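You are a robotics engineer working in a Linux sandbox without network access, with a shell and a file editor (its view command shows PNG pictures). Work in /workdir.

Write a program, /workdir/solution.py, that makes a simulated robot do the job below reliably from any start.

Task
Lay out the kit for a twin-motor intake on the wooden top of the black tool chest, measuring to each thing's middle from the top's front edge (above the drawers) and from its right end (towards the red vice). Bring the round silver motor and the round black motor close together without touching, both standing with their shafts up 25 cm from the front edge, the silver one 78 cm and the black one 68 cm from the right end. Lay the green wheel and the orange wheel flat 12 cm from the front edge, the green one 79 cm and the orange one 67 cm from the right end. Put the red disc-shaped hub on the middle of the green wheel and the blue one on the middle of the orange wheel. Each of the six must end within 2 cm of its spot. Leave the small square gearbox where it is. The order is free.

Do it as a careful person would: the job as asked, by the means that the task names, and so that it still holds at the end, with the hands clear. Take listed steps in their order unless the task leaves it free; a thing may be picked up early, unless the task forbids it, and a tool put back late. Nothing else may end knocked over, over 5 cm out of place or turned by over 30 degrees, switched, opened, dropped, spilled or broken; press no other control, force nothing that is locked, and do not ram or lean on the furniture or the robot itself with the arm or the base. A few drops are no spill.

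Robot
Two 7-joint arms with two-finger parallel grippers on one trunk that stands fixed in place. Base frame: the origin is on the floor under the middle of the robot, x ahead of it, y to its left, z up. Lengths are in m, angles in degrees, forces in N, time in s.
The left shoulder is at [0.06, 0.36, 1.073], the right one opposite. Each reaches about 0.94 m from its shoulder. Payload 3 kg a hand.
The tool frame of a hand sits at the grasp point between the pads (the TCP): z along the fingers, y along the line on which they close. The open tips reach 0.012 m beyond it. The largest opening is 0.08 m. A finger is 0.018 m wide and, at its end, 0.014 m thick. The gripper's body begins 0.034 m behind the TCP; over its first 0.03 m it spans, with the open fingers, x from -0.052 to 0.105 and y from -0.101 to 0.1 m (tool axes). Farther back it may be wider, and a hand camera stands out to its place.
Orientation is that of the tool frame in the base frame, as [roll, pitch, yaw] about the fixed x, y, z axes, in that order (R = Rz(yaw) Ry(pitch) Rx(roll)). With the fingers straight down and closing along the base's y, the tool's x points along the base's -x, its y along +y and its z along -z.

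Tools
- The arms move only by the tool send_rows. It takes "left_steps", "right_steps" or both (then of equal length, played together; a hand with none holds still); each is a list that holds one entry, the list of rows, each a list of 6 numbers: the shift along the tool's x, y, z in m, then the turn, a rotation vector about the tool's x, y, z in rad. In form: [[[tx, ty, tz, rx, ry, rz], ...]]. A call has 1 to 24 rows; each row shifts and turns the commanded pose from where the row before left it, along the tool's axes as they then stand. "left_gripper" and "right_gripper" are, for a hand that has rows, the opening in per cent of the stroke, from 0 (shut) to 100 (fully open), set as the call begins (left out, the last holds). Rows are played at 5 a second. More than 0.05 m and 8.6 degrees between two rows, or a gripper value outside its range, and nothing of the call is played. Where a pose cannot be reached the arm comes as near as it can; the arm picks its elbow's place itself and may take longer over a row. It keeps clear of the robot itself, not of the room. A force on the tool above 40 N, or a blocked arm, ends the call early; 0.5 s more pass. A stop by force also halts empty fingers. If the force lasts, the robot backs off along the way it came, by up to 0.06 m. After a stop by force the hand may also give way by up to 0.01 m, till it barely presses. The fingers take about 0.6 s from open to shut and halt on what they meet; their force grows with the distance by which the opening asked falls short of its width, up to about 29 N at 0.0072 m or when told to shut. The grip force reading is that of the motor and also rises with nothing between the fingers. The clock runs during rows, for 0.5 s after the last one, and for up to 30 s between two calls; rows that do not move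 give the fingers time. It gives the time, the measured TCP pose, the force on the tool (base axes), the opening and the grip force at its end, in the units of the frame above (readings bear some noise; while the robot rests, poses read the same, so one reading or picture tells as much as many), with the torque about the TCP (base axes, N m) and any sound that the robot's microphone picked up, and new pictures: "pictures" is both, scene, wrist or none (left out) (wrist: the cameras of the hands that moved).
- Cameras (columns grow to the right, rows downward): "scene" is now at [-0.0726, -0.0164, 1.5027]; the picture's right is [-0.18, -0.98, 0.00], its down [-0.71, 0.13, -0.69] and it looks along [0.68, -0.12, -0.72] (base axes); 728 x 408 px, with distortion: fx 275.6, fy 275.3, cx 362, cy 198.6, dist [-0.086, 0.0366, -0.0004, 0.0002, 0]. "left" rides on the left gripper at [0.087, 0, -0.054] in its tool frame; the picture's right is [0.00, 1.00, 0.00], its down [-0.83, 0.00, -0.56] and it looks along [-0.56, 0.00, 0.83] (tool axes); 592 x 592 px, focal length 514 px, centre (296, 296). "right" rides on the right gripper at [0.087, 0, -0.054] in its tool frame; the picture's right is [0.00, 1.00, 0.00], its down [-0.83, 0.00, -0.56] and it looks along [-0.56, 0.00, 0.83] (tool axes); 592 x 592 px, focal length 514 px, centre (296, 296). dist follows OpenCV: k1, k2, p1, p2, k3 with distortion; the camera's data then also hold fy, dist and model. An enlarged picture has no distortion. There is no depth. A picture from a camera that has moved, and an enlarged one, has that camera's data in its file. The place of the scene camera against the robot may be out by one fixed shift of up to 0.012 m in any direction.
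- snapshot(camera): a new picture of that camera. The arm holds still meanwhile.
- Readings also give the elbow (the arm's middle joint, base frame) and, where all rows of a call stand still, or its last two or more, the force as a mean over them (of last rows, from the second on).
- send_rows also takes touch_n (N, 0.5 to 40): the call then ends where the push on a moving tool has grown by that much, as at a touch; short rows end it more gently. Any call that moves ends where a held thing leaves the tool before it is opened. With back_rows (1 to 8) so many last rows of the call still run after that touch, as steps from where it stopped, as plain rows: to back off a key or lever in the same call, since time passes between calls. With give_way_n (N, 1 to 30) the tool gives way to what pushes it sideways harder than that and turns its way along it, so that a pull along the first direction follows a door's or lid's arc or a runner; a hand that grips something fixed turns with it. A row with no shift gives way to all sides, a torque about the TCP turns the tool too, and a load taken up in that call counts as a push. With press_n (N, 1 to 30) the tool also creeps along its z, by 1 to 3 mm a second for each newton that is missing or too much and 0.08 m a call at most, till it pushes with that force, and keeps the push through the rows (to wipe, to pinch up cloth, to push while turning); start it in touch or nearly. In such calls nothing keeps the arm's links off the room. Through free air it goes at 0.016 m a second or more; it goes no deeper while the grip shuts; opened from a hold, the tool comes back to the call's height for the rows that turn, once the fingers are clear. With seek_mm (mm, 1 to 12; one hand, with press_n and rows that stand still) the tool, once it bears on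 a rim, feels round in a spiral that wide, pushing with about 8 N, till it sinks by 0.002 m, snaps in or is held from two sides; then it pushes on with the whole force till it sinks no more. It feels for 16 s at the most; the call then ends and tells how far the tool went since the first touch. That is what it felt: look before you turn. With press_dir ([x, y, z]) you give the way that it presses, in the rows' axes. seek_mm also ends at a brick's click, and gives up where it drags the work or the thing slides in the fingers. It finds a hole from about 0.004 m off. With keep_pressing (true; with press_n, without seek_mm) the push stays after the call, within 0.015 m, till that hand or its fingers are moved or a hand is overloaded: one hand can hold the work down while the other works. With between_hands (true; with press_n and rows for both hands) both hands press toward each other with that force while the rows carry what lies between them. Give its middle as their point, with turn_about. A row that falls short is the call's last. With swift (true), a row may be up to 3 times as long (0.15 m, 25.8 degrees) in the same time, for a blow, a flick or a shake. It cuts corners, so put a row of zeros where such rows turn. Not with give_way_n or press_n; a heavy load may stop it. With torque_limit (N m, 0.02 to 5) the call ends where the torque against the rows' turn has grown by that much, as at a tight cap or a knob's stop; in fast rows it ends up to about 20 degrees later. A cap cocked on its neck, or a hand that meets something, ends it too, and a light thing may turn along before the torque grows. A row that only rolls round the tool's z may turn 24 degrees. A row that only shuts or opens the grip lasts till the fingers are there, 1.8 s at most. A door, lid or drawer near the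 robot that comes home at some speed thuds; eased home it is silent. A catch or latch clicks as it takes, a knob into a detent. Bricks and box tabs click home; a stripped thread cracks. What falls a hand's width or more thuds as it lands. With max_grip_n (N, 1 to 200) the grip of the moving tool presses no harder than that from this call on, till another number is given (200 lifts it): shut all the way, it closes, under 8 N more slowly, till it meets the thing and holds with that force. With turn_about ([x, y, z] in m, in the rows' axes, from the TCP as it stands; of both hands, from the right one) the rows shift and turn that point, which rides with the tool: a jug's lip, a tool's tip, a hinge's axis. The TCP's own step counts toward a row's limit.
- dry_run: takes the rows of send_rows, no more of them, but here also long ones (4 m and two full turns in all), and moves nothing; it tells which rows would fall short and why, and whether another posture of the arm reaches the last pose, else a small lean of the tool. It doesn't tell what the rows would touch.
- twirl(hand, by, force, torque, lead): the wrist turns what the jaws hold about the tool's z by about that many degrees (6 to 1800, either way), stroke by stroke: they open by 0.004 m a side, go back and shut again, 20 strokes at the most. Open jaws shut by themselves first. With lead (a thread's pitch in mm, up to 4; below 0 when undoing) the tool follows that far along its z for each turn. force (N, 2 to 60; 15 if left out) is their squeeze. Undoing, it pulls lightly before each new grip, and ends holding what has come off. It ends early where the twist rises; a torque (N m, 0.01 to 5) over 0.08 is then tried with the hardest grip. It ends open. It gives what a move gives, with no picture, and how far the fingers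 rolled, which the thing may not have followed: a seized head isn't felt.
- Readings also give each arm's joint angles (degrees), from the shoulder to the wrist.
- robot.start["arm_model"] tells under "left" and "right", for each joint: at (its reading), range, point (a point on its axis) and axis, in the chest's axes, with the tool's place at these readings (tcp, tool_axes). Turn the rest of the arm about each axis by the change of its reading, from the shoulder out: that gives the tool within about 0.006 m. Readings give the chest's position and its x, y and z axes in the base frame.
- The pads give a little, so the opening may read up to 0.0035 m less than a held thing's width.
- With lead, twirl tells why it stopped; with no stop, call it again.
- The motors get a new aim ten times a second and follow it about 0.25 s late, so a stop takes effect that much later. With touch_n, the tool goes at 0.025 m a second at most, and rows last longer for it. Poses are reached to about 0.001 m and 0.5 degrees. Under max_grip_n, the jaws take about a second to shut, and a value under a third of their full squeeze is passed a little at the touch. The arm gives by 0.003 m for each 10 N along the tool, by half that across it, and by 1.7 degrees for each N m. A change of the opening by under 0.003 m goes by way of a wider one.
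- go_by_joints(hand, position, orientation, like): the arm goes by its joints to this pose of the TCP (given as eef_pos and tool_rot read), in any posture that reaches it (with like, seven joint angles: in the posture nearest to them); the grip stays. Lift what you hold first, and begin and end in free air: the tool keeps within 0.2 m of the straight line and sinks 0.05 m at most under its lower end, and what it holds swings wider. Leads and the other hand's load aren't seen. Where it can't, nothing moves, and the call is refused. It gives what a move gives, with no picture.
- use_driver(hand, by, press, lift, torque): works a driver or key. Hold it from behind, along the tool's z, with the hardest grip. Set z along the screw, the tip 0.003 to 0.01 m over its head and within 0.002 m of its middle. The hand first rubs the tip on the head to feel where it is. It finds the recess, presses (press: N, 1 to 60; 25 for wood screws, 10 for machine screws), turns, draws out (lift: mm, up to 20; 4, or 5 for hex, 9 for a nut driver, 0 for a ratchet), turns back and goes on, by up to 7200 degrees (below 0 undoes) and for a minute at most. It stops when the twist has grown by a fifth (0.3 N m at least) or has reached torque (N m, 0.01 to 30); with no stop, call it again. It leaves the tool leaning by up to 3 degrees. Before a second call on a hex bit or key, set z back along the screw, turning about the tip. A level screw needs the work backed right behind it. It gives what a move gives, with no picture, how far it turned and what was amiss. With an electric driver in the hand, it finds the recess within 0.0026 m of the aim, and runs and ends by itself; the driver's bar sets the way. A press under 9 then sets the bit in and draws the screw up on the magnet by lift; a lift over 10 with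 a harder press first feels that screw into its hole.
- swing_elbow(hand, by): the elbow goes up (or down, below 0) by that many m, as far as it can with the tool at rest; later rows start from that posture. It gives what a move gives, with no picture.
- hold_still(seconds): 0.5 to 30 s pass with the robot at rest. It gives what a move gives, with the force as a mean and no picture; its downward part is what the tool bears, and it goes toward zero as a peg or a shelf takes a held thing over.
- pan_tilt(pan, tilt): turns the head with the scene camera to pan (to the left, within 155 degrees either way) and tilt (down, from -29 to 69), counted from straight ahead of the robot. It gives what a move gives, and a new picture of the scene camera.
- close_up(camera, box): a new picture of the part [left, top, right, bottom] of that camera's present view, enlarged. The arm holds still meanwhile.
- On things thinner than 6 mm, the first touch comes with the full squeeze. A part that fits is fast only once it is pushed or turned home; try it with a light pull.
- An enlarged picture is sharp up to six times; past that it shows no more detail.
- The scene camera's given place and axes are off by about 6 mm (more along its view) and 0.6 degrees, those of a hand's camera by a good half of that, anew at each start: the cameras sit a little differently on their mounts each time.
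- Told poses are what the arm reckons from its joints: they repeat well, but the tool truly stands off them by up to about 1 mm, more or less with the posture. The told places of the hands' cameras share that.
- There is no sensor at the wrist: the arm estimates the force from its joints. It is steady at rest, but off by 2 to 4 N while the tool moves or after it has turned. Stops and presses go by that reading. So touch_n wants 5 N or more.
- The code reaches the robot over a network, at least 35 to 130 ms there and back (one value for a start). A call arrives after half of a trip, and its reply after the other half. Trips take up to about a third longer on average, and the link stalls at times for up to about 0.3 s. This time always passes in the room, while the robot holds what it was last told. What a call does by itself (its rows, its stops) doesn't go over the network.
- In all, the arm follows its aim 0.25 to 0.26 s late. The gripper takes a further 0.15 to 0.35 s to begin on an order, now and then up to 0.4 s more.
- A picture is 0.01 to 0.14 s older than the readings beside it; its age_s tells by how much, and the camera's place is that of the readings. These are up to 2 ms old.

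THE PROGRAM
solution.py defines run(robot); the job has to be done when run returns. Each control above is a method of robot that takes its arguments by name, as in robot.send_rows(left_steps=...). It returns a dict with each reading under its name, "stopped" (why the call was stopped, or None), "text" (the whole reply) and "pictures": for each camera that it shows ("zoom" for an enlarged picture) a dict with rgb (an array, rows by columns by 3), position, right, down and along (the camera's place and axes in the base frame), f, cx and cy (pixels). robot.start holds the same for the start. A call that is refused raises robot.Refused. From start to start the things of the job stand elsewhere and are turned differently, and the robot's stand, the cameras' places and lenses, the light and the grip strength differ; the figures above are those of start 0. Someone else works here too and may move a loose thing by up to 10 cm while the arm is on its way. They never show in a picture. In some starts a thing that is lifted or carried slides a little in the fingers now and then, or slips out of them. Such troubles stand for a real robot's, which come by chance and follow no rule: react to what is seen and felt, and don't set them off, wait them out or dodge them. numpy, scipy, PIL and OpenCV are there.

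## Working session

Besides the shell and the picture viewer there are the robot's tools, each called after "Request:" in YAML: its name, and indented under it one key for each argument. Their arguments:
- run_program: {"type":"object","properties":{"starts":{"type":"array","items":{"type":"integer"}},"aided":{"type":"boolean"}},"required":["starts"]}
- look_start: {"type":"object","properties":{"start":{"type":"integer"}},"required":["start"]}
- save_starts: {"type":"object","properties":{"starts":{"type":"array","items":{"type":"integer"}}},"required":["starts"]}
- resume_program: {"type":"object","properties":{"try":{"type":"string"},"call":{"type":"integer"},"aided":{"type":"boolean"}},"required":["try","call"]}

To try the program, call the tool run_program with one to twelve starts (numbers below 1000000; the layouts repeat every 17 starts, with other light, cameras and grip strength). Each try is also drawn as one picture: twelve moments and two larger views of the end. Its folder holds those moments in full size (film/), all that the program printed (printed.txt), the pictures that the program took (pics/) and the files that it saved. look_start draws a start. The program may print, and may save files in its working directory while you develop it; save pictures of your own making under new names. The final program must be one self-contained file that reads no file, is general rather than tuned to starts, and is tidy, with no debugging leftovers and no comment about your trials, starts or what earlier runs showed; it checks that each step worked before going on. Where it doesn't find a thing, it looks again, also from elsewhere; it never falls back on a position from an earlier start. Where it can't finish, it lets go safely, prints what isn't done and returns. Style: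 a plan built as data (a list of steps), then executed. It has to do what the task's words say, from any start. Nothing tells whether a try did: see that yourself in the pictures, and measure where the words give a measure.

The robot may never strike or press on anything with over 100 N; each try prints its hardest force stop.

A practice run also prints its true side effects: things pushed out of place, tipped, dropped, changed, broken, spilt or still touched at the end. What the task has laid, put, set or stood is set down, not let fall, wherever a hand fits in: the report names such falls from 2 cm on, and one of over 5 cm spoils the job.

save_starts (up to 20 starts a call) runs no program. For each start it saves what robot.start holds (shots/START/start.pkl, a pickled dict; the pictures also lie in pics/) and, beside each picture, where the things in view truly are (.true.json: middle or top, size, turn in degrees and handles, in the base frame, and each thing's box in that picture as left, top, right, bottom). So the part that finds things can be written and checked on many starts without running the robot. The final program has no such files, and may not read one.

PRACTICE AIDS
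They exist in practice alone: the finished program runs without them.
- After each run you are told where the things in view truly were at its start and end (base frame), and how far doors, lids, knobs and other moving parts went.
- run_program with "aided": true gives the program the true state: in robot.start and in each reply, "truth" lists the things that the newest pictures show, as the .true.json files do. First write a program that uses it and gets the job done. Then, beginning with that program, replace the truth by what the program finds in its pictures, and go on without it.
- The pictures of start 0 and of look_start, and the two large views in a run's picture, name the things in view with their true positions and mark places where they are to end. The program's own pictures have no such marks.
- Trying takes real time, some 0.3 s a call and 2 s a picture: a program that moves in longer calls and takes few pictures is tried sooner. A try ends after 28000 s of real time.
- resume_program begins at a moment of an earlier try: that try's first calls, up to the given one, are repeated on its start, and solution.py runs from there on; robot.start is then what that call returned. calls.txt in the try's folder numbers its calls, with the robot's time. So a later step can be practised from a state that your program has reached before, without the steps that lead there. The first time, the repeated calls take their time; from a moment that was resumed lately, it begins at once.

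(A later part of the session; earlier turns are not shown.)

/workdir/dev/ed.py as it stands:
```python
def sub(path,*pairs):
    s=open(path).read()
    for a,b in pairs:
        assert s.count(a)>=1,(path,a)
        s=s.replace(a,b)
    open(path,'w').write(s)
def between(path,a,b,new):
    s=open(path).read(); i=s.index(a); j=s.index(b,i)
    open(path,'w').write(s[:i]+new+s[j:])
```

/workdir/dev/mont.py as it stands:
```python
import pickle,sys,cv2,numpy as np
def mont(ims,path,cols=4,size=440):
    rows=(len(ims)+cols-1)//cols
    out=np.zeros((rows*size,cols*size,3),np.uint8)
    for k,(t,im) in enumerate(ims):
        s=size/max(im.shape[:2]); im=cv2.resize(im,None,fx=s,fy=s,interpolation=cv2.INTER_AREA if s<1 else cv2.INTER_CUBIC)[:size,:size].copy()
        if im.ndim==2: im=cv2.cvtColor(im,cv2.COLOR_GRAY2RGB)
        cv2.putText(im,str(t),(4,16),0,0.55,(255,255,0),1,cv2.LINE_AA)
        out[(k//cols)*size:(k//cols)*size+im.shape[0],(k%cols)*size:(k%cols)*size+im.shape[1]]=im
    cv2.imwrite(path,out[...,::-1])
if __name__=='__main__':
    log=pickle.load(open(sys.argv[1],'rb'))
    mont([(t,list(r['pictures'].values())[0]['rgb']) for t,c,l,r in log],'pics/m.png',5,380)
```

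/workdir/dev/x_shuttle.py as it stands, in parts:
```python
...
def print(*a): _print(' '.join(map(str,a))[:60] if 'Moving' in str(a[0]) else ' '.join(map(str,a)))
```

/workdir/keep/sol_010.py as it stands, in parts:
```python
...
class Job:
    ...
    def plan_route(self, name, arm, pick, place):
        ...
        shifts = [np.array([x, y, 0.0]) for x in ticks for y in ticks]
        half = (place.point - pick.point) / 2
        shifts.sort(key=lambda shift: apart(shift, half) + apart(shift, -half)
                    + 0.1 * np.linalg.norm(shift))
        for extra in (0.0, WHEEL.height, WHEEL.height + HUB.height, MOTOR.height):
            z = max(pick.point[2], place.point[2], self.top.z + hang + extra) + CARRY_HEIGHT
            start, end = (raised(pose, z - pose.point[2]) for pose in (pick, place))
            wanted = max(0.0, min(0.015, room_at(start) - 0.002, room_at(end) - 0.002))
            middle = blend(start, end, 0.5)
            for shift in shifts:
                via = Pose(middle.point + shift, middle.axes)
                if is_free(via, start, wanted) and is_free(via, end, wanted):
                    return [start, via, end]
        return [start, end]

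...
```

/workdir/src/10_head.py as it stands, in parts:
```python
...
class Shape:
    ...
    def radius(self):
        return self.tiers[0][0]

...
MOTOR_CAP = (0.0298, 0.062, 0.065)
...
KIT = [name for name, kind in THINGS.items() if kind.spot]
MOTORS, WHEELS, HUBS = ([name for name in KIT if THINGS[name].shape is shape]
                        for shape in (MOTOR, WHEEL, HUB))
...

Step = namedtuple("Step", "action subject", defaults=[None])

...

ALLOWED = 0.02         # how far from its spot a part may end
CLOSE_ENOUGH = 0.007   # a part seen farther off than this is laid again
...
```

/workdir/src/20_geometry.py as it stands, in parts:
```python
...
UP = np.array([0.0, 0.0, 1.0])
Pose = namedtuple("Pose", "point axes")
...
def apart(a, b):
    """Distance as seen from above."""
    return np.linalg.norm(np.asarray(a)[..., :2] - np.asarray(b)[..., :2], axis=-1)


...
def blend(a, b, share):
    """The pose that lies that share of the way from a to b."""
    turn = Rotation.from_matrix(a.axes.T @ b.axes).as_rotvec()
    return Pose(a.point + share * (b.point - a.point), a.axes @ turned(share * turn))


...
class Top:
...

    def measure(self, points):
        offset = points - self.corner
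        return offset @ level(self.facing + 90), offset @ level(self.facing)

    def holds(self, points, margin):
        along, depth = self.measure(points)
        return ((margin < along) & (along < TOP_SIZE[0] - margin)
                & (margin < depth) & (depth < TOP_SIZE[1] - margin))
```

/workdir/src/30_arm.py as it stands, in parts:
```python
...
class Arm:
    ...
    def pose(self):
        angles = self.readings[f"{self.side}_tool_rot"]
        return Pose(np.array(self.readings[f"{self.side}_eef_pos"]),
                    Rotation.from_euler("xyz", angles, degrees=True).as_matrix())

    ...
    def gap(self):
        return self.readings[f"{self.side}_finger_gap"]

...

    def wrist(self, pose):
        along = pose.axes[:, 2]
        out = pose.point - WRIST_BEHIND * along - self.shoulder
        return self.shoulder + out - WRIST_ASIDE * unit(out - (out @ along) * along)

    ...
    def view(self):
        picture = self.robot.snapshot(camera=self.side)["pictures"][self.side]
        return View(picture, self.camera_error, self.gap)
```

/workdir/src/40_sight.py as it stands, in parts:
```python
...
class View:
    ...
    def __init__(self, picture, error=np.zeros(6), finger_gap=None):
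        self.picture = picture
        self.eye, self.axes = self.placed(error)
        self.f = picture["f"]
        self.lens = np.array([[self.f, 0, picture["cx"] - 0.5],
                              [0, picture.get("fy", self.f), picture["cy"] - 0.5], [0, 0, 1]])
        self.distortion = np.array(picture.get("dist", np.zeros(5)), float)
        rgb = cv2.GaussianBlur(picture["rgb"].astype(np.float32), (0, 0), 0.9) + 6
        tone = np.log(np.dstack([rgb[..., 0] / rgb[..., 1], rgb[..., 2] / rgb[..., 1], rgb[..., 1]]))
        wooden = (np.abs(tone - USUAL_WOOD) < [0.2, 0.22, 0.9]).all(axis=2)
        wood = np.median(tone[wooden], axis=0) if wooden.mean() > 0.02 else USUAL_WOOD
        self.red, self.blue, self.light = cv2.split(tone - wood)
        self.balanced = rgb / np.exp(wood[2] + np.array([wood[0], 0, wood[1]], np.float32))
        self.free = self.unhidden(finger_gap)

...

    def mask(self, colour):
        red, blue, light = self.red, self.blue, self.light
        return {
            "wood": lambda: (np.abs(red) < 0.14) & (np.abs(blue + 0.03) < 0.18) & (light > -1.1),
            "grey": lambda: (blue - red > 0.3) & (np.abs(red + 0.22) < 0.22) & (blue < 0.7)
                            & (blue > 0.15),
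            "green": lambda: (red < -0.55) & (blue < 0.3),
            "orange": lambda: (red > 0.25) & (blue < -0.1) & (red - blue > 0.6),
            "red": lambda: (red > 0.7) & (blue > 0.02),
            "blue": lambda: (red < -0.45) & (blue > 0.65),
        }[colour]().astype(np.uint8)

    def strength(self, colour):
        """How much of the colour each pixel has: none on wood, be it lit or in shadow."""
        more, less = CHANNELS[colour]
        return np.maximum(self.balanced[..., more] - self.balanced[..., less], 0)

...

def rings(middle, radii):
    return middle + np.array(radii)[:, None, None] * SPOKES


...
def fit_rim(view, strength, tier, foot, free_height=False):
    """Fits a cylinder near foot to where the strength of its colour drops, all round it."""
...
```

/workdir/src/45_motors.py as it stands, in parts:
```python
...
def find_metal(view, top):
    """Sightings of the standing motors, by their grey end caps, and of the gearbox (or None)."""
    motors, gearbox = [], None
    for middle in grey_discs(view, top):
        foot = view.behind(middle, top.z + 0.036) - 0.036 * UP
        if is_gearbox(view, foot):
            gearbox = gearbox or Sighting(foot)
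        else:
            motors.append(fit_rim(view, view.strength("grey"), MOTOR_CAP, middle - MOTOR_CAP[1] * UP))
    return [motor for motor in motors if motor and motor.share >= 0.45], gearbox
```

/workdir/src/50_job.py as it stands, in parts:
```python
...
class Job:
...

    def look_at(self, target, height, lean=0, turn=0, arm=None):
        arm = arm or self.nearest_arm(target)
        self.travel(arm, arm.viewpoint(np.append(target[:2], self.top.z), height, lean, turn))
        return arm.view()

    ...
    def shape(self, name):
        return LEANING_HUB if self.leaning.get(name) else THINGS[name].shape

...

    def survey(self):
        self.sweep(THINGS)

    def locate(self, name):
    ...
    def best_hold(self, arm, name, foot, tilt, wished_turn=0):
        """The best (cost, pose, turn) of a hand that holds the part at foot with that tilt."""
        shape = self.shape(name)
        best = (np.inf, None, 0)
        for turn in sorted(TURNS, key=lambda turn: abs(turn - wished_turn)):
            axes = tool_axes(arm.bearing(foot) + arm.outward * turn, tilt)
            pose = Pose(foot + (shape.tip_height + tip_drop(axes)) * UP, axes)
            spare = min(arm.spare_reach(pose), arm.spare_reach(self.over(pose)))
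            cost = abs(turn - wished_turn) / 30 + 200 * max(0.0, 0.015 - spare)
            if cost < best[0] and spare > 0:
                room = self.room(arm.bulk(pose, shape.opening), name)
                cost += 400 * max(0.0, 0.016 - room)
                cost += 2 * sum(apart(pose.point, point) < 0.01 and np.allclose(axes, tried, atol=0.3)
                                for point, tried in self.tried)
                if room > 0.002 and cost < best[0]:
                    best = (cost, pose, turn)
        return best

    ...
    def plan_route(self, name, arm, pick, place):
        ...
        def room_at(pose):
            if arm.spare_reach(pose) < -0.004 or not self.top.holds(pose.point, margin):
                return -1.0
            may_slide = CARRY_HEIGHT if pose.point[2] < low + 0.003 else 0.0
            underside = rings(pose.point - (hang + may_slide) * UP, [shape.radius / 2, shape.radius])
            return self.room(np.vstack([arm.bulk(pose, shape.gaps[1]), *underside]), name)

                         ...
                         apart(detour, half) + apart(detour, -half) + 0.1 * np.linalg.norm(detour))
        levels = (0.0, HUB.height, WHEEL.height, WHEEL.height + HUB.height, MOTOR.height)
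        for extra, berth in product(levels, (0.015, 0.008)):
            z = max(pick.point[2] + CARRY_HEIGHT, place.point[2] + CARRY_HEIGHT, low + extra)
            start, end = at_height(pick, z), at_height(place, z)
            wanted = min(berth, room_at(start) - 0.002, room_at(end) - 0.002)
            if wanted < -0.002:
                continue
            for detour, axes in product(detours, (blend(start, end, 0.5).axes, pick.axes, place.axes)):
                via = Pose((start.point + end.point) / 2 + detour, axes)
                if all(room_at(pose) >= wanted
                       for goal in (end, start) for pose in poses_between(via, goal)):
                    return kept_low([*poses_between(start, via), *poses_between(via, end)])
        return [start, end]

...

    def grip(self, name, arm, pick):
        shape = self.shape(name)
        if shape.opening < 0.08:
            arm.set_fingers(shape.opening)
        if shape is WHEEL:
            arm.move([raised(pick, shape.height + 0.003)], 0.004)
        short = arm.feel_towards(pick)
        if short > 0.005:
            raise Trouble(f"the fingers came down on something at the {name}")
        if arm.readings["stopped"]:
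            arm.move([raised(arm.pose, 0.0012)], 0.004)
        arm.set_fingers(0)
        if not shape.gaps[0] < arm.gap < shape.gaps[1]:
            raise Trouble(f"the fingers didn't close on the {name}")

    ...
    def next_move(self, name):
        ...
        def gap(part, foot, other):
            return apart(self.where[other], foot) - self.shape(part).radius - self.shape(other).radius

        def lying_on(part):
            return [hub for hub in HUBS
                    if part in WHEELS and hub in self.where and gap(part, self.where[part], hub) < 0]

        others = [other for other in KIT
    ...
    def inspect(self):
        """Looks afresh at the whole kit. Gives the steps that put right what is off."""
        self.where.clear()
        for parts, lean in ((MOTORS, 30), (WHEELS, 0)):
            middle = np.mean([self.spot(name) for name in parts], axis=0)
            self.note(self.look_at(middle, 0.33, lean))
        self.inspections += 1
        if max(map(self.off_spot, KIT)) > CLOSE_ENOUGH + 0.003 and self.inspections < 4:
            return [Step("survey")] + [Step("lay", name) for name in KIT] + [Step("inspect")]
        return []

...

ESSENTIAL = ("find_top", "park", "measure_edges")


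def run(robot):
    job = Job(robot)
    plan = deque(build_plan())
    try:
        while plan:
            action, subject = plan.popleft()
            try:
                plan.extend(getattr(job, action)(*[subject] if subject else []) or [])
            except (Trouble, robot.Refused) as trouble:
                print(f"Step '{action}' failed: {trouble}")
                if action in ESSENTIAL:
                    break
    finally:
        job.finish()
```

```bash
cd /workdir && python3 - <<'E'
import sys; sys.path.insert(0,'dev')
from ed import *
sub('src/40_sight.py',
('''        tone = np.log(np.dstack([rgb[..., 0] / rgb[..., 1], rgb[..., 2] / rgb[..., 1], rgb[..., 1]]))
''','''        red, green, blue = cv2.split(rgb)
        tone = np.log(np.dstack([red / green, blue / green, green]))
'''),
('''    def mask(self, colour):
''','''    def mask(self, colour):
        """The pixels that have the colour."""
'''),
('''def rings(middle, radii):
''','''def rings(middle, radii):
    """Points on level circles round the middle, one row for each radius."""
'''))
sub('src/45_motors.py',
('''            motors.append(fit_rim(view, view.strength("grey"), MOTOR_CAP, middle - MOTOR_CAP[1] * UP))
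''','''            foot = middle - MOTOR_CAP[1] * UP
            motors.append(fit_rim(view, view.strength("grey"), MOTOR_CAP, foot))
'''))
sub('src/30_arm.py',
('''    def wrist(self, pose):
''','''    def wrist(self, pose):
        """Where the wrist is when the hand has that pose."""
'''))
sub('src/20_geometry.py',
('''    def measure(self, points):
''','''    def measure(self, points):
        """How far the points lie from the right end and from the front edge."""
'''),
('''    def holds(self, points, margin):
''','''    def holds(self, points, margin):
        """Whether the points lie over the top, by more than the margin."""
'''))
sub('src/50_job.py',
('''                cost += 2 * sum(apart(pose.point, point) < 0.01 and np.allclose(axes, tried, atol=0.3)
                                for point, tried in self.tried)
''','''                cost += 2 * sum(np.allclose(axes, tried.axes, atol=0.3) for tried in self.tried
                                if apart(pose.point, tried.point) < 0.01)
'''),
('''            underside = rings(pose.point - (hang + may_slide) * UP, [shape.radius / 2, shape.radius])
''','''            foot = pose.point - (hang + may_slide) * UP
            underside = rings(foot, [shape.radius / 2, shape.radius])
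'''),
('''            for detour, axes in product(detours, (blend(start, end, 0.5).axes, pick.axes, place.axes)):
                via = Pose((start.point + end.point) / 2 + detour, axes)
''','''            middle = blend(start, end, 0.5)
            for detour, axes in product(detours, (middle.axes, pick.axes, place.axes)):
                via = Pose(middle.point + detour, axes)
'''),
('''            return apart(self.where[other], foot) - self.shape(part).radius - self.shape(other).radius

        def lying_on(part):
            return [hub for hub in HUBS
                    if part in WHEELS and hub in self.where and gap(part, self.where[part], hub) < 0]
''','''            radii = self.shape(part).radius + self.shape(other).radius
            return apart(self.where[other], foot) - radii

        def lying_on(part):
            return [hub for hub in HUBS if part in WHEELS and hub in self.where
                    and gap(part, self.where[part], hub) < 0]
'''),
('''    def look_at(self, target, height, lean=0, turn=0, arm=None):
''','''    def look_at(self, target, height, lean=0, turn=0, arm=None):
        """A view of a place on the top from a hand's camera."""
'''),
('''    def survey(self):
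''','''    def survey(self):
        """Finds every part, and the gearbox that has to be kept clear of."""
'''),
('''    def grip(self, name, arm, pick):
''','''    def grip(self, name, arm, pick):
        """Lowers the fingers round the part, ready to stop at a touch, and shuts them on it."""
'''),
('''ESSENTIAL = ("find_top", "park", "measure_edges")


def run(robot):
''','''def run(robot):
    """Works through the plan. An action may add steps; only a vital one that fails ends the job."""
'''),
('''            action, subject = plan.popleft()
            try:
                plan.extend(getattr(job, action)(*[subject] if subject else []) or [])
            except (Trouble, robot.Refused) as trouble:
                print(f"Step '{action}' failed: {trouble}")
                if action in ESSENTIAL:
                    break
''','''            step = plan.popleft()
            try:
                plan.extend(getattr(job, step.action)(*step.arguments) or [])
            except (Trouble, robot.Refused) as trouble:
                print(f"Step '{step.action}' failed: {trouble}")
                if step.vital:
                    break
'''),
('''            return [Step("survey")] + [Step("lay", name) for name in KIT] + [Step("inspect")]
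''','''            return laying_steps()
'''))
between('src/10_head.py','Step = namedtuple(','ALLOWED =','''# The action names a method of Job; the job can't go on without a vital step.
Step = namedtuple("Step", "action arguments vital", defaults=[(), False])


def measuring_steps():
    return [Step("find_top", vital=True),
            Step("park", ("right",), vital=True),
            Step("park", ("left",), vital=True),
            Step("calibrate", ("left",)),
            Step("calibrate", ("right",)),
            Step("measure_edges", vital=True)]


def laying_steps():
    return [Step("survey"), *(Step("lay", (name,)) for name in KIT), Step("inspect")]


def build_plan():
    return measuring_steps() + laying_steps()


''')
for f in ('x_scr','x_shuttle','x_lean'):
    import re
    s=open(f'dev/{f}.py').read(); s=re.sub(r'Step\("(\w+)",([^)]*)\)',r'Step("\1",(\2,))',s); open(f'dev/{f}.py','w').write(s)
E
grep -n "Step(" dev/x_*.py; ./build.sh final; awk 'length>100{print FILENAME": "FNR": "length}' src/*.py
python3 - <<'E'
import ast,re
src=open('/workdir/solution.py').read(); t=ast.parse(src)
names=[n.name for n in ast.walk(t) if isinstance(n,(ast.FunctionDef,ast.ClassDef))]+[x.id for n in t.body if isinstance(n,ast.Assign) for tt in n.targets for x in ast.walk(tt) if isinstance(x,ast.Name)]+[a.asname or a.name for n in t.body if isinstance(n,(ast.Import,ast.ImportFrom)) for a in n.names]
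print([n for n in names if len(re.findall(r'\b'+n+r'\b',src))<2])
for f in ast.walk(t):
    if isinstance(f,ast.FunctionDef):
        st={x.id for x in ast.walk(f) if isinstance(x,ast.Name) and isinstance(x.ctx,ast.Store)}|{a.arg for a in f.args.args}; ld={x.id for x in ast.walk(f) if isinstance(x,ast.Name) and isinstance(x.ctx,ast.Load)}
        if st-ld-{'_','self'}: print(f.name,st-ld)
E
cp solution.py keep/sol_015.py
```

```text
dev/x_lean.py:5:    return _bp()[:-1]+[Step("drop",(k+1,)) for k in range(10)]+[Step("inspect")]
dev/x_scr.py:5:    return _bp()[:-1]+[Step("drop",(k+1,)) for k in range(2)]+[Step("scr",(k+1,)) for k in range(3)]+[Step("inspect")]
dev/x_shuttle.py:5:    return _bp()[:-5]+[Step("shuttle",(k+1,)) for k in range(16)]+_bp()[-5:-3]+[Step("shuttle",(k+101,)) for k in range(6)]+_bp()[-3:]
['run']
```

Request:
run_program:
  starts: [102,103,104,105,106,107,108,109,110,111,112,113]

```text
start 102: the program ran to its end; ended at 317 s after 169 calls; force stops 0; side effects: none; picture: runs/015_start102/film.png
truly, at the start (base frame, m): motor middle [0.85, 0.169, 1.042], turned 0.0 degrees; tool chest top top [0.85, 0.02, 0.995], turned -90.0 degrees; motor middle [0.836, -0.199, 1.042], turned -79.0 degrees; intake wheel middle [0.749, 0.156, 1.007], turned 132.0 degrees; intake wheel middle [0.752, -0.388, 1.007], turned 49.0 degrees; wheel hub middle [0.632, 0.254, 1.004], turned -84.0 degrees; wheel hub middle [0.595, -0.394, 1.004], turned 46.0 degrees
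truly, at the end (base frame, m): motor middle [0.794, 0.06, 1.042], turned -9.0 degrees; tool chest top top [0.85, 0.02, 0.995], turned -90.0 degrees; motor middle [0.792, -0.039, 1.042], turned -67.0 degrees; intake wheel middle [0.663, 0.071, 1.007], turned 122.0 degrees; intake wheel middle [0.663, -0.048, 1.007], turned 78.0 degrees; wheel hub middle [0.664, 0.074, 1.029], turned -100.0 degrees; wheel hub middle [0.662, -0.047, 1.029], turned 77.0 degrees
truly, parts that move: drill bits drawer slides from 0 (shut) to 408 (open) mm: 0 at the start, 0 to 0 on the way, 0 at the end; screwdrivers drawer slides from 0 (shut) to 408 (open) mm: 0 at the start, 0 to 0 on the way, 0 at the end; wrenches drawer slides from 0 (shut) to 408 (open) mm: 0 at the start, 0 to 0 on the way, 0 at the end
Done: the silver motor lies 1 mm from its spot
Done: the black motor lies 2 mm from its spot
Done: the green wheel lies 2 mm from its spot
Done: the orange wheel lies 3 mm from its spot
Done: the red hub lies 3 mm from its spot
Done: the blue hub lies 1 mm from its spot

start 103: the program ran to its end; ended at 364 s after 184 calls; force stops 0; side effects: none; picture: runs/015_start103/film.png
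truly, at the start (base frame, m): motor middle [0.837, 0.268, 1.042], turned 94.0 degrees; tool chest top top [0.85, 0.07, 0.995], turned -90.0 degrees; motor middle [0.809, -0.184, 1.042], turned 71.0 degrees; intake wheel middle [0.646, 0.057, 1.007], turned 1.0 degrees; intake wheel middle [0.666, -0.081, 1.007], turned 92.0 degrees; wheel hub middle [0.586, 0.298, 1.004], turned -75.0 degrees; wheel hub middle [0.59, -0.341, 1.004], turned -117.0 degrees
truly, at the end (base frame, m): motor middle [0.791, 0.111, 1.042], turned 82.0 degrees; tool chest top top [0.85, 0.07, 0.995], turned -90.0 degrees; motor middle [0.792, 0.011, 1.042], turned 85.0 degrees; intake wheel middle [0.662, 0.122, 1.007], turned 7.0 degrees; intake wheel middle [0.659, -0.001, 1.007], turned 106.0 degrees; wheel hub middle [0.663, 0.121, 1.029], turned -91.0 degrees; wheel hub middle [0.659, 0.0, 1.029], turned -87.0 degrees
truly, parts that move: drill bits drawer slides from 0 (shut) to 408 (open) mm: 0 at the start, 0 to 0 on the way, 0 at the end; screwdrivers drawer slides from 0 (shut) to 408 (open) mm: 0 at the start, 0 to 0 on the way, 0 at the end; wrenches drawer slides from 0 (shut) to 408 (open) mm: 0 at the start, 0 to 0 on the way, 0 at the end
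Moving the black motor: the black motor slipped from the fingers; looking again
Done: the silver motor lies 0 mm from its spot
Done: the black motor lies 2 mm from its spot
Done: the green wheel lies 1 mm from its spot
Done: the orange wheel lies 3 mm from its spot
Done: the red hub lies 1 mm from its spot
Done: the blue hub lies 1 mm from its spot

start 104: the program ran to its end; ended at 327 s after 173 calls; force stops 0; side effects: none; picture: runs/015_start104/film.png
truly, at the start (base frame, m): motor middle [0.868, 0.174, 1.042], turned 146.0 degrees; tool chest top top [0.85, -0.03, 0.995], turned -90.0 degrees; motor middle [0.828, -0.258, 1.042], turned 30.0 degrees; intake wheel middle [0.743, 0.269, 1.007], turned -61.0 degrees; intake wheel middle [0.706, -0.19, 1.007], turned -91.0 degrees; wheel hub middle [0.729, 0.128, 1.004], turned 174.0 degrees; wheel hub middle [0.643, -0.422, 1.004], turned 118.0 degrees; gearbox middle [0.98, 0.014, 1.03], turned 0.0 degrees
truly, at the end (base frame, m): motor middle [0.791, 0.011, 1.042], turned 134.0 degrees; tool chest top top [0.85, -0.03, 0.995], turned -90.0 degrees; motor middle [0.793, -0.089, 1.042], turned 54.0 degrees; intake wheel middle [0.659, 0.021, 1.007], turned -82.0 degrees; intake wheel middle [0.661, -0.1, 1.007], turned -82.0 degrees; wheel hub middle [0.659, 0.022, 1.029], turned 164.0 degrees; wheel hub middle [0.662, -0.099, 1.029], turned 149.0 degrees
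truly, parts that move: drill bits drawer slides from 0 (shut) to 408 (open) mm: 0 at the start, 0 to 0 on the way, 0 at the end; screwdrivers drawer slides from 0 (shut) to 408 (open) mm: 0 at the start, 0 to 0 on the way, 0 at the end; wrenches drawer slides from 0 (shut) to 408 (open) mm: 0 at the start, 0 to 0 on the way, 0 at the end
Done: the silver motor lies 1 mm from its spot
Done: the black motor lies 1 mm from its spot
Done: the green wheel lies 2 mm from its spot
Done: the orange wheel lies 1 mm from its spot
Done: the red hub lies 1 mm from its spot
Done: the blue hub lies 1 mm from its spot

start 105: the program ran to its end; ended at 368 s after 197 calls; force stops 0; side effects: none; picture: runs/015_start105/film.png
truly, at the start (base frame, m): motor middle [0.841, 0.136, 1.042], turned 99.0 degrees; tool chest top top [0.85, 0.02, 0.995], turned -90.0 degrees; motor middle [0.832, -0.197, 1.042], turned 32.0 degrees; intake wheel middle [0.74, 0.214, 1.007], turned 166.0 degrees; intake wheel middle [0.734, -0.313, 1.007], turned -146.0 degrees; wheel hub middle [0.67, 0.379, 1.004], turned -62.0 degrees; wheel hub middle [0.63, -0.427, 1.004], turned 167.0 degrees
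truly, at the end (base frame, m): motor middle [0.789, 0.062, 1.042], turned 93.0 degrees; tool chest top top [0.85, 0.02, 0.995], turned -90.0 degrees; motor middle [0.786, -0.041, 1.042], turned 51.0 degrees; intake wheel middle [0.66, 0.071, 1.007], turned 152.0 degrees; intake wheel middle [0.66, -0.048, 1.007], turned -127.0 degrees; wheel hub middle [0.658, 0.07, 1.029], turned -90.0 degrees; wheel hub middle [0.661, -0.047, 1.029], turned -167.0 degrees
truly, parts that move: drill bits drawer slides from 0 (shut) to 408 (open) mm: 0 at the start, 0 to 0 on the way, 0 at the end; screwdrivers drawer slides from 0 (shut) to 408 (open) mm: 0 at the start, 0 to 0 on the way, 0 at the end; wrenches drawer slides from 0 (shut) to 408 (open) mm: 0 at the start, 0 to 0 on the way, 0 at the end
Moving the blue hub: the right hand didn't get there (stopped in row 12 (right hand): the held thing left the tool; the commanded pose is now the measured one); looking again
Done: the silver motor lies 2 mm from its spot
Done: the black motor lies 5 mm from its spot
Done: the green wheel lies 2 mm from its spot
Done: the orange wheel lies 1 mm from its spot
Done: the red hub lies 2 mm from its spot
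Done: the blue hub lies 1 mm from its spot

start 106: the program ran to its end; ended at 318 s after 171 calls; force stops 0; side effects: none; picture: runs/015_start106/film.png
truly, at the start (base frame, m): motor middle [0.82, 0.373, 1.042], turned -96.0 degrees; tool chest top top [0.85, 0.07, 0.995], turned -90.0 degrees; motor middle [0.843, -0.146, 1.042], turned -119.0 degrees; intake wheel middle [0.674, 0.202, 1.007], turned 22.0 degrees; intake wheel middle [0.719, -0.223, 1.007], turned 126.0 degrees; wheel hub middle [0.598, 0.354, 1.004], turned -170.0 degrees; wheel hub middle [0.601, -0.191, 1.004], turned 115.0 degrees
truly, at the end (base frame, m): motor middle [0.791, 0.11, 1.042], turned -116.0 degrees; tool chest top top [0.85, 0.07, 0.995], turned -90.0 degrees; motor middle [0.791, 0.01, 1.042], turned -107.0 degrees; intake wheel middle [0.661, 0.12, 1.007], turned 15.0 degrees; intake wheel middle [0.661, 0.001, 1.007], turned 145.0 degrees; wheel hub middle [0.661, 0.121, 1.029], turned 170.0 degrees; wheel hub middle [0.663, 0.002, 1.029], turned 129.0 degrees
truly, parts that move: drill bits drawer slides from 0 (shut) to 408 (open) mm: 0 at the start, 0 to 0 on the way, 0 at the end; wrenches drawer slides from 0 (shut) to 408 (open) mm: 0 at the start, 0 to 0 on the way, 0 at the end; screwdrivers drawer slides from 0 (shut) to 408 (open) mm: 0 at the start, 0 to 0 on the way, 0 at the end
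Done: the silver motor lies 1 mm from its spot
Done: the black motor lies 0 mm from its spot
Done: the green wheel lies 0 mm from its spot
Done: the orange wheel lies 2 mm from its spot
Done: the red hub lies 1 mm from its spot
Done: the blue hub lies 2 mm from its spot

start 107: the program ran to its end; ended at 345 s after 177 calls; force stops 0; side effects: none; picture: runs/015_start107/film.png
truly, at the start (base frame, m): motor middle [0.832, 0.295, 1.042], turned 11.0 degrees; tool chest top top [0.9, 0.07, 0.995], turned -90.0 degrees; motor middle [0.829, -0.159, 1.042], turned -92.0 degrees; intake wheel middle [0.725, 0.341, 1.007], turned 163.0 degrees; intake wheel middle [0.712, -0.078, 1.007], turned 74.0 degrees; wheel hub middle [0.621, 0.449, 1.004], turned 79.0 degrees; wheel hub middle [0.643, -0.223, 1.004], turned -120.0 degrees; gearbox middle [0.985, 0.15, 1.03], turned 0.0 degrees
truly, at the end (base frame, m): motor middle [0.84, 0.112, 1.042], turned -2.0 degrees; tool chest top top [0.9, 0.07, 0.995], turned -90.0 degrees; motor middle [0.842, 0.012, 1.042], turned -70.0 degrees; intake wheel middle [0.71, 0.122, 1.007], turned 144.0 degrees; intake wheel middle [0.711, 0.001, 1.007], turned 80.0 degrees; wheel hub middle [0.71, 0.121, 1.029], turned 50.0 degrees; wheel hub middle [0.712, 0.002, 1.029], turned -106.0 degrees
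truly, parts that move: drill bits drawer slides from 0 (shut) to 408 (open) mm: 0 at the start, 0 to 0 on the way, 0 at the end; wrenches drawer slides from 0 (shut) to 408 (open) mm: 0 at the start, 0 to 0 on the way, 0 at the end; screwdrivers drawer slides from 0 (shut) to 408 (open) mm: 0 at the start, 0 to 0 on the way, 0 at the end
Done: the silver motor lies 1 mm from its spot
Done: the black motor lies 2 mm from its spot
Done: the green wheel lies 2 mm from its spot
Done: the orange wheel lies 1 mm from its spot
Done: the red hub lies 0 mm from its spot
Done: the blue hub lies 1 mm from its spot

start 108: the program ran to its end; ended at 309 s after 169 calls; force stops 0; side effects: none; picture: runs/015_start108/film.png
truly, at the start (base frame, m): motor middle [0.801, 0.338, 1.042], turned -90.0 degrees; tool chest top top [0.85, 0.07, 0.995], turned -90.0 degrees; motor middle [0.805, -0.18, 1.042], turned -96.0 degrees; intake wheel middle [0.66, 0.229, 1.007], turned -10.0 degrees; intake wheel middle [0.657, -0.182, 1.007], turned -75.0 degrees; wheel hub middle [0.658, 0.414, 1.004], turned 133.0 degrees; wheel hub middle [0.691, -0.354, 1.004], turned -168.0 degrees; gearbox middle [0.937, 0.15, 1.03], turned 0.0 degrees
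truly, at the end (base frame, m): motor middle [0.792, 0.112, 1.042], turned -107.0 degrees; tool chest top top [0.85, 0.07, 0.995], turned -90.0 degrees; motor middle [0.792, 0.011, 1.042], turned -82.0 degrees; intake wheel middle [0.659, 0.122, 1.007], turned -19.0 degrees; intake wheel middle [0.663, 0.001, 1.007], turned -60.0 degrees; wheel hub middle [0.66, 0.121, 1.029], turned 107.0 degrees; wheel hub middle [0.664, 0.0, 1.029], turned -137.0 degrees
truly, parts that move: drill bits drawer slides from 0 (shut) to 408 (open) mm: 0 at the start, 0 to 0 on the way, 0 at the end; wrenches drawer slides from 0 (shut) to 408 (open) mm: 0 at the start, 0 to 0 on the way, 0 at the end; screwdrivers drawer slides from 0 (shut) to 408 (open) mm: 0 at the start, 0 to 0 on the way, 0 at the end
Done: the silver motor lies 2 mm from its spot
Done: the black motor lies 2 mm from its spot
Done: the green wheel lies 1 mm from its spot
Done: the orange wheel lies 3 mm from its spot
Done: the red hub lies 0 mm from its spot
Done: the blue hub lies 2 mm from its spot

start 109: the program ran to its end; ended at 338 s after 184 calls; force stops 0; side effects: none; picture: runs/015_start109/film.png
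truly, at the start (base frame, m): motor middle [0.861, 0.099, 1.042], turned -26.0 degrees; tool chest top top [0.85, 0.02, 0.995], turned -90.0 degrees; motor middle [0.865, -0.226, 1.042], turned 64.0 degrees; intake wheel middle [0.754, 0.206, 1.007], turned -82.0 degrees; intake wheel middle [0.736, -0.324, 1.007], turned 114.0 degrees; wheel hub middle [0.579, 0.349, 1.004], turned 169.0 degrees; wheel hub middle [0.572, -0.402, 1.004], turned 39.0 degrees
truly, at the end (base frame, m): motor middle [0.792, 0.061, 1.042], turned -33.0 degrees; tool chest top top [0.85, 0.02, 0.995], turned -90.0 degrees; motor middle [0.792, -0.038, 1.042], turned 90.0 degrees; intake wheel middle [0.661, 0.072, 1.007], turned -95.0 degrees; intake wheel middle [0.661, -0.049, 1.007], turned 138.0 degrees; wheel hub middle [0.661, 0.071, 1.029], turned 147.0 degrees; wheel hub middle [0.662, -0.049, 1.029], turned 71.0 degrees
truly, parts that move: drill bits drawer slides from 0 (shut) to 408 (open) mm: 0 at the start, 0 to 0 on the way, 0 at the end; screwdrivers drawer slides from 0 (shut) to 408 (open) mm: 0 at the start, 0 to 0 on the way, 0 at the end; wrenches drawer slides from 0 (shut) to 408 (open) mm: 0 at the start, 0 to 0 on the way, 0 at the end
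Done: the silver motor lies 2 mm from its spot
Done: the black motor lies 1 mm from its spot
Done: the green wheel lies 1 mm from its spot
Done: the orange wheel lies 1 mm from its spot
Done: the red hub lies 1 mm from its spot
Done: the blue hub lies 1 mm from its spot

start 110: the program ran to its end; ended at 338 s after 182 calls; force stops 0; side effects: none; picture: runs/015_start110/film.png
truly, at the start (base frame, m): motor middle [0.835, 0.14, 1.042], turned 92.0 degrees; tool chest top top [0.85, 0.02, 0.995], turned -90.0 degrees; motor middle [0.853, -0.192, 1.042], turned -174.0 degrees; intake wheel middle [0.781, 0.277, 1.007], turned -143.0 degrees; intake wheel middle [0.742, -0.315, 1.007], turned -122.0 degrees; wheel hub middle [0.659, 0.36, 1.004], turned 57.0 degrees; wheel hub middle [0.608, -0.33, 1.004], turned -31.0 degrees
truly, at the end (base frame, m): motor middle [0.795, 0.059, 1.042], turned 81.0 degrees; tool chest top top [0.85, 0.02, 0.995], turned -90.0 degrees; motor middle [0.793, -0.039, 1.042], turned -154.0 degrees; intake wheel middle [0.661, 0.07, 1.007], turned -162.0 degrees; intake wheel middle [0.661, -0.049, 1.007], turned -99.0 degrees; wheel hub middle [0.661, 0.071, 1.029], turned 31.0 degrees; wheel hub middle [0.661, -0.049, 1.029], turned -15.0 degrees
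truly, parts that move: drill bits drawer slides from 0 (shut) to 408 (open) mm: 0 at the start, 0 to 0 on the way, 0 at the end; screwdrivers drawer slides from 0 (shut) to 408 (open) mm: 0 at the start, 0 to 0 on the way, 0 at the end; wrenches drawer slides from 0 (shut) to 408 (open) mm: 0 at the start, 0 to 0 on the way, 0 at the end
Moving the blue hub: the right hand didn't get there (stopped in row 14 (right hand): the held thing left the tool; the commanded pose is now the measured one); looking again
Done: the silver motor lies 3 mm from its spot
Done: the black motor lies 1 mm from its spot
Done: the green wheel lies 1 mm from its spot
Done: the orange wheel lies 2 mm from its spot
Done: the red hub lies 1 mm from its spot
Done: the blue hub lies 1 mm from its spot

start 111: the program ran to its end; ended at 326 s after 175 calls; force stops 0; side effects: none; picture: runs/015_start111/film.png
truly, at the start (base frame, m): motor middle [0.846, 0.25, 1.042], turned 128.0 degrees; tool chest top top [0.9, 0.02, 0.995], turned -90.0 degrees; motor middle [0.853, -0.226, 1.042], turned 82.0 degrees; intake wheel middle [0.72, 0.173, 1.007], turned 59.0 degrees; intake wheel middle [0.69, -0.349, 1.007], turned -116.0 degrees; wheel hub middle [0.699, 0.415, 1.004], turned -139.0 degrees; wheel hub middle [0.686, -0.242, 1.004], turned -52.0 degrees
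truly, at the end (base frame, m): motor middle [0.84, 0.062, 1.042], turned 115.0 degrees; tool chest top top [0.9, 0.02, 0.995], turned -90.0 degrees; motor middle [0.84, -0.038, 1.042], turned 106.0 degrees; intake wheel middle [0.71, 0.072, 1.007], turned 51.0 degrees; intake wheel middle [0.71, -0.049, 1.007], turned -91.0 degrees; wheel hub middle [0.712, 0.072, 1.029], turned -167.0 degrees; wheel hub middle [0.71, -0.05, 1.029], turned -37.0 degrees
truly, parts that move: drill bits drawer slides from 0 (shut) to 408 (open) mm: 0 at the start, 0 to 0 on the way, 0 at the end; wrenches drawer slides from 0 (shut) to 408 (open) mm: 0 at the start, 0 to 0 on the way, 0 at the end; screwdrivers drawer slides from 0 (shut) to 408 (open) mm: 0 at the start, 0 to 0 on the way, 0 at the end
Done: the silver motor lies 1 mm from its spot
Done: the black motor lies 1 mm from its spot
Done: the green wheel lies 2 mm from its spot
Done: the orange wheel lies 1 mm from its spot
Done: the red hub lies 2 mm from its spot
Done: the blue hub lies 1 mm from its spot

start 112: the program ran to its end; ended at 275 s after 168 calls; force stops 0; side effects: none; picture: runs/015_start112/film.png
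truly, at the start (base frame, m): motor middle [0.838, -0.316, 1.042], turned -57.0 degrees; tool chest top top [0.651, -0.552, 0.995], turned -135.0 degrees; motor middle [0.477, -0.684, 1.042], turned 87.0 degrees; intake wheel middle [0.683, -0.287, 1.007], turned -111.0 degrees; intake wheel middle [0.315, -0.633, 1.007], turned -32.0 degrees; wheel hub middle [0.651, -0.173, 1.004], turned 107.0 degrees; wheel hub middle [0.356, -0.521, 1.004], turned -130.0 degrees
truly, at the end (base frame, m): motor middle [0.64, -0.483, 1.042], turned -76.0 degrees; tool chest top top [0.651, -0.552, 0.995], turned -135.0 degrees; motor middle [0.565, -0.552, 1.042], turned 103.0 degrees; intake wheel middle [0.553, -0.384, 1.007], turned -120.0 degrees; intake wheel middle [0.468, -0.468, 1.007], turned 12.0 degrees; wheel hub middle [0.552, -0.384, 1.029], turned 86.0 degrees; wheel hub middle [0.469, -0.468, 1.029], turned -116.0 degrees
truly, parts that move: drill bits drawer slides from 0 (shut) to 408 (open) mm: 0 at the start, 0 to 0 on the way, 0 at the end; wrenches drawer slides from 0 (shut) to 408 (open) mm: 0 at the start, 0 to 0 on the way, 0 at the end; screwdrivers drawer slides from 0 (shut) to 408 (open) mm: 0 at the start, 0 to 0 on the way, 0 at the end
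Done: the silver motor lies 2 mm from its spot
Done: the black motor lies 1 mm from its spot
Done: the green wheel lies 2 mm from its spot
Done: the orange wheel lies 1 mm from its spot
Done: the red hub lies 1 mm from its spot
Done: the blue hub lies 1 mm from its spot

start 113: the program ran to its end; ended at 353 s after 192 calls; force stops 0; side effects: none; picture: runs/015_start113/film.png
truly, at the start (base frame, m): motor middle [0.845, 0.307, 1.042], turned 93.0 degrees; tool chest top top [0.9, 0.02, 0.995], turned -90.0 degrees; motor middle [0.824, -0.208, 1.042], turned -99.0 degrees; intake wheel middle [0.739, 0.171, 1.007], turned -99.0 degrees; intake wheel middle [0.701, -0.324, 1.007], turned 110.0 degrees; wheel hub middle [0.703, 0.36, 1.004], turned -123.0 degrees; wheel hub middle [0.684, -0.168, 1.004], turned 172.0 degrees
truly, at the end (base frame, m): motor middle [0.843, 0.06, 1.042], turned 75.0 degrees; tool chest top top [0.9, 0.02, 0.995], turned -90.0 degrees; motor middle [0.842, -0.04, 1.042], turned -71.0 degrees; intake wheel middle [0.714, 0.07, 1.007], turned -104.0 degrees; intake wheel middle [0.713, -0.048, 1.007], turned 143.0 degrees; wheel hub middle [0.714, 0.068, 1.029], turned -154.0 degrees; wheel hub middle [0.715, -0.048, 1.029], turned 180.0 degrees
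truly, parts that move: drill bits drawer slides from 0 (shut) to 408 (open) mm: 0 at the start, 0 to 0 on the way, 0 at the end; wrenches drawer slides from 0 (shut) to 408 (open) mm: 0 at the start, 0 to 0 on the way, 0 at the end; screwdrivers drawer slides from 0 (shut) to 408 (open) mm: 0 at the start, 0 to 0 on the way, 0 at the end
Moving the red hub: the left hand didn't get there (stopped in row 18 (left hand): the held thing left the tool; the commanded pose is now the measured one); looking again
Done: the silver motor lies 1 mm from its spot
Done: the black motor lies 2 mm from its spot
Done: the green wheel lies 1 mm from its spot
Done: the orange wheel lies 0 mm from its spot
Done: the red hub lies 2 mm from its spot
Done: the blue hub lies 1 mm from its spot
```

```bash
cd /workdir; ls runs/015_start103 runs/015_start103/pics | head -20; head -5 runs/015_start103/calls.txt
```

```text
runs/015_start103:
calls.txt
film
film.png
pics
printed.txt
solution.py

runs/015_start103/pics:
000_left.json
000_left.png
000_right.json
000_right.png
000_scene.json
000_scene.png
001_scene.json
001_scene.png
002_zoom.json
002_zoom.png
003_zoom.json
1 1.2 s pan_tilt
2 1.4 s close_up
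3 1.6 s close_up
4 7.2 s go_by_joints
5 12.2 s go_by_joints
```

View /workdir/runs/015_start103/film.png

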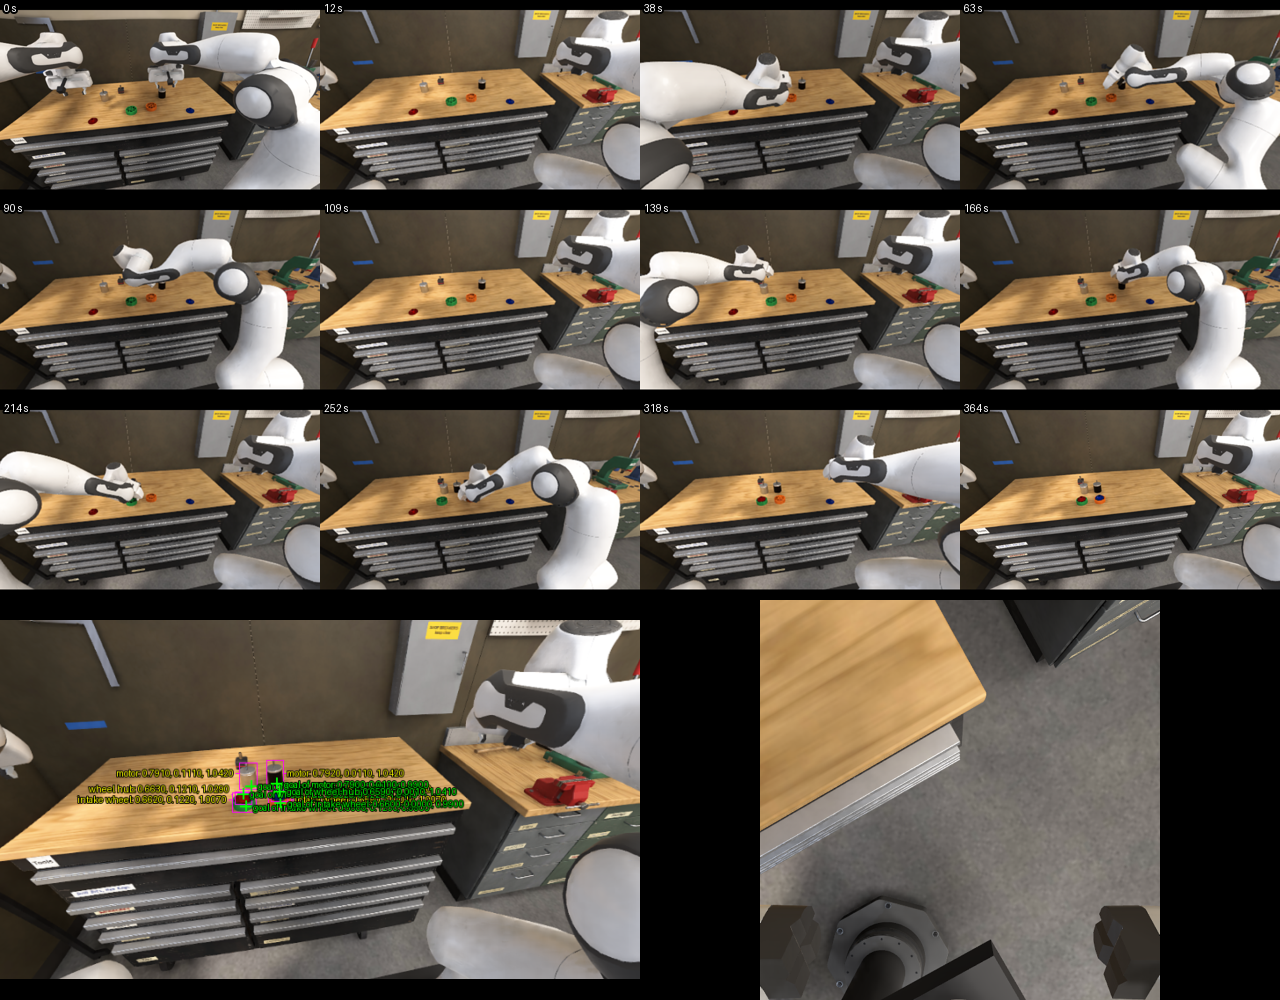

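```bash
cd /workdir && cat > dev/ends.py <<'E'
import sys,glob,cv2; sys.path.insert(0,'/workdir/dev')
from mont import mont
ims=[]
for d in sorted(glob.glob(f'/workdir/runs/{sys.argv[1]}_start*')):
    f=sorted(glob.glob(d+'/pics/*.png'))[-2]; ims.append((d.split('_')[-1],cv2.imread(f)[...,::-1].copy()))
mont(ims,'/tmp/s.png',4,300)
E
python3 dev/ends.py 015
```

```text
(no output)
```

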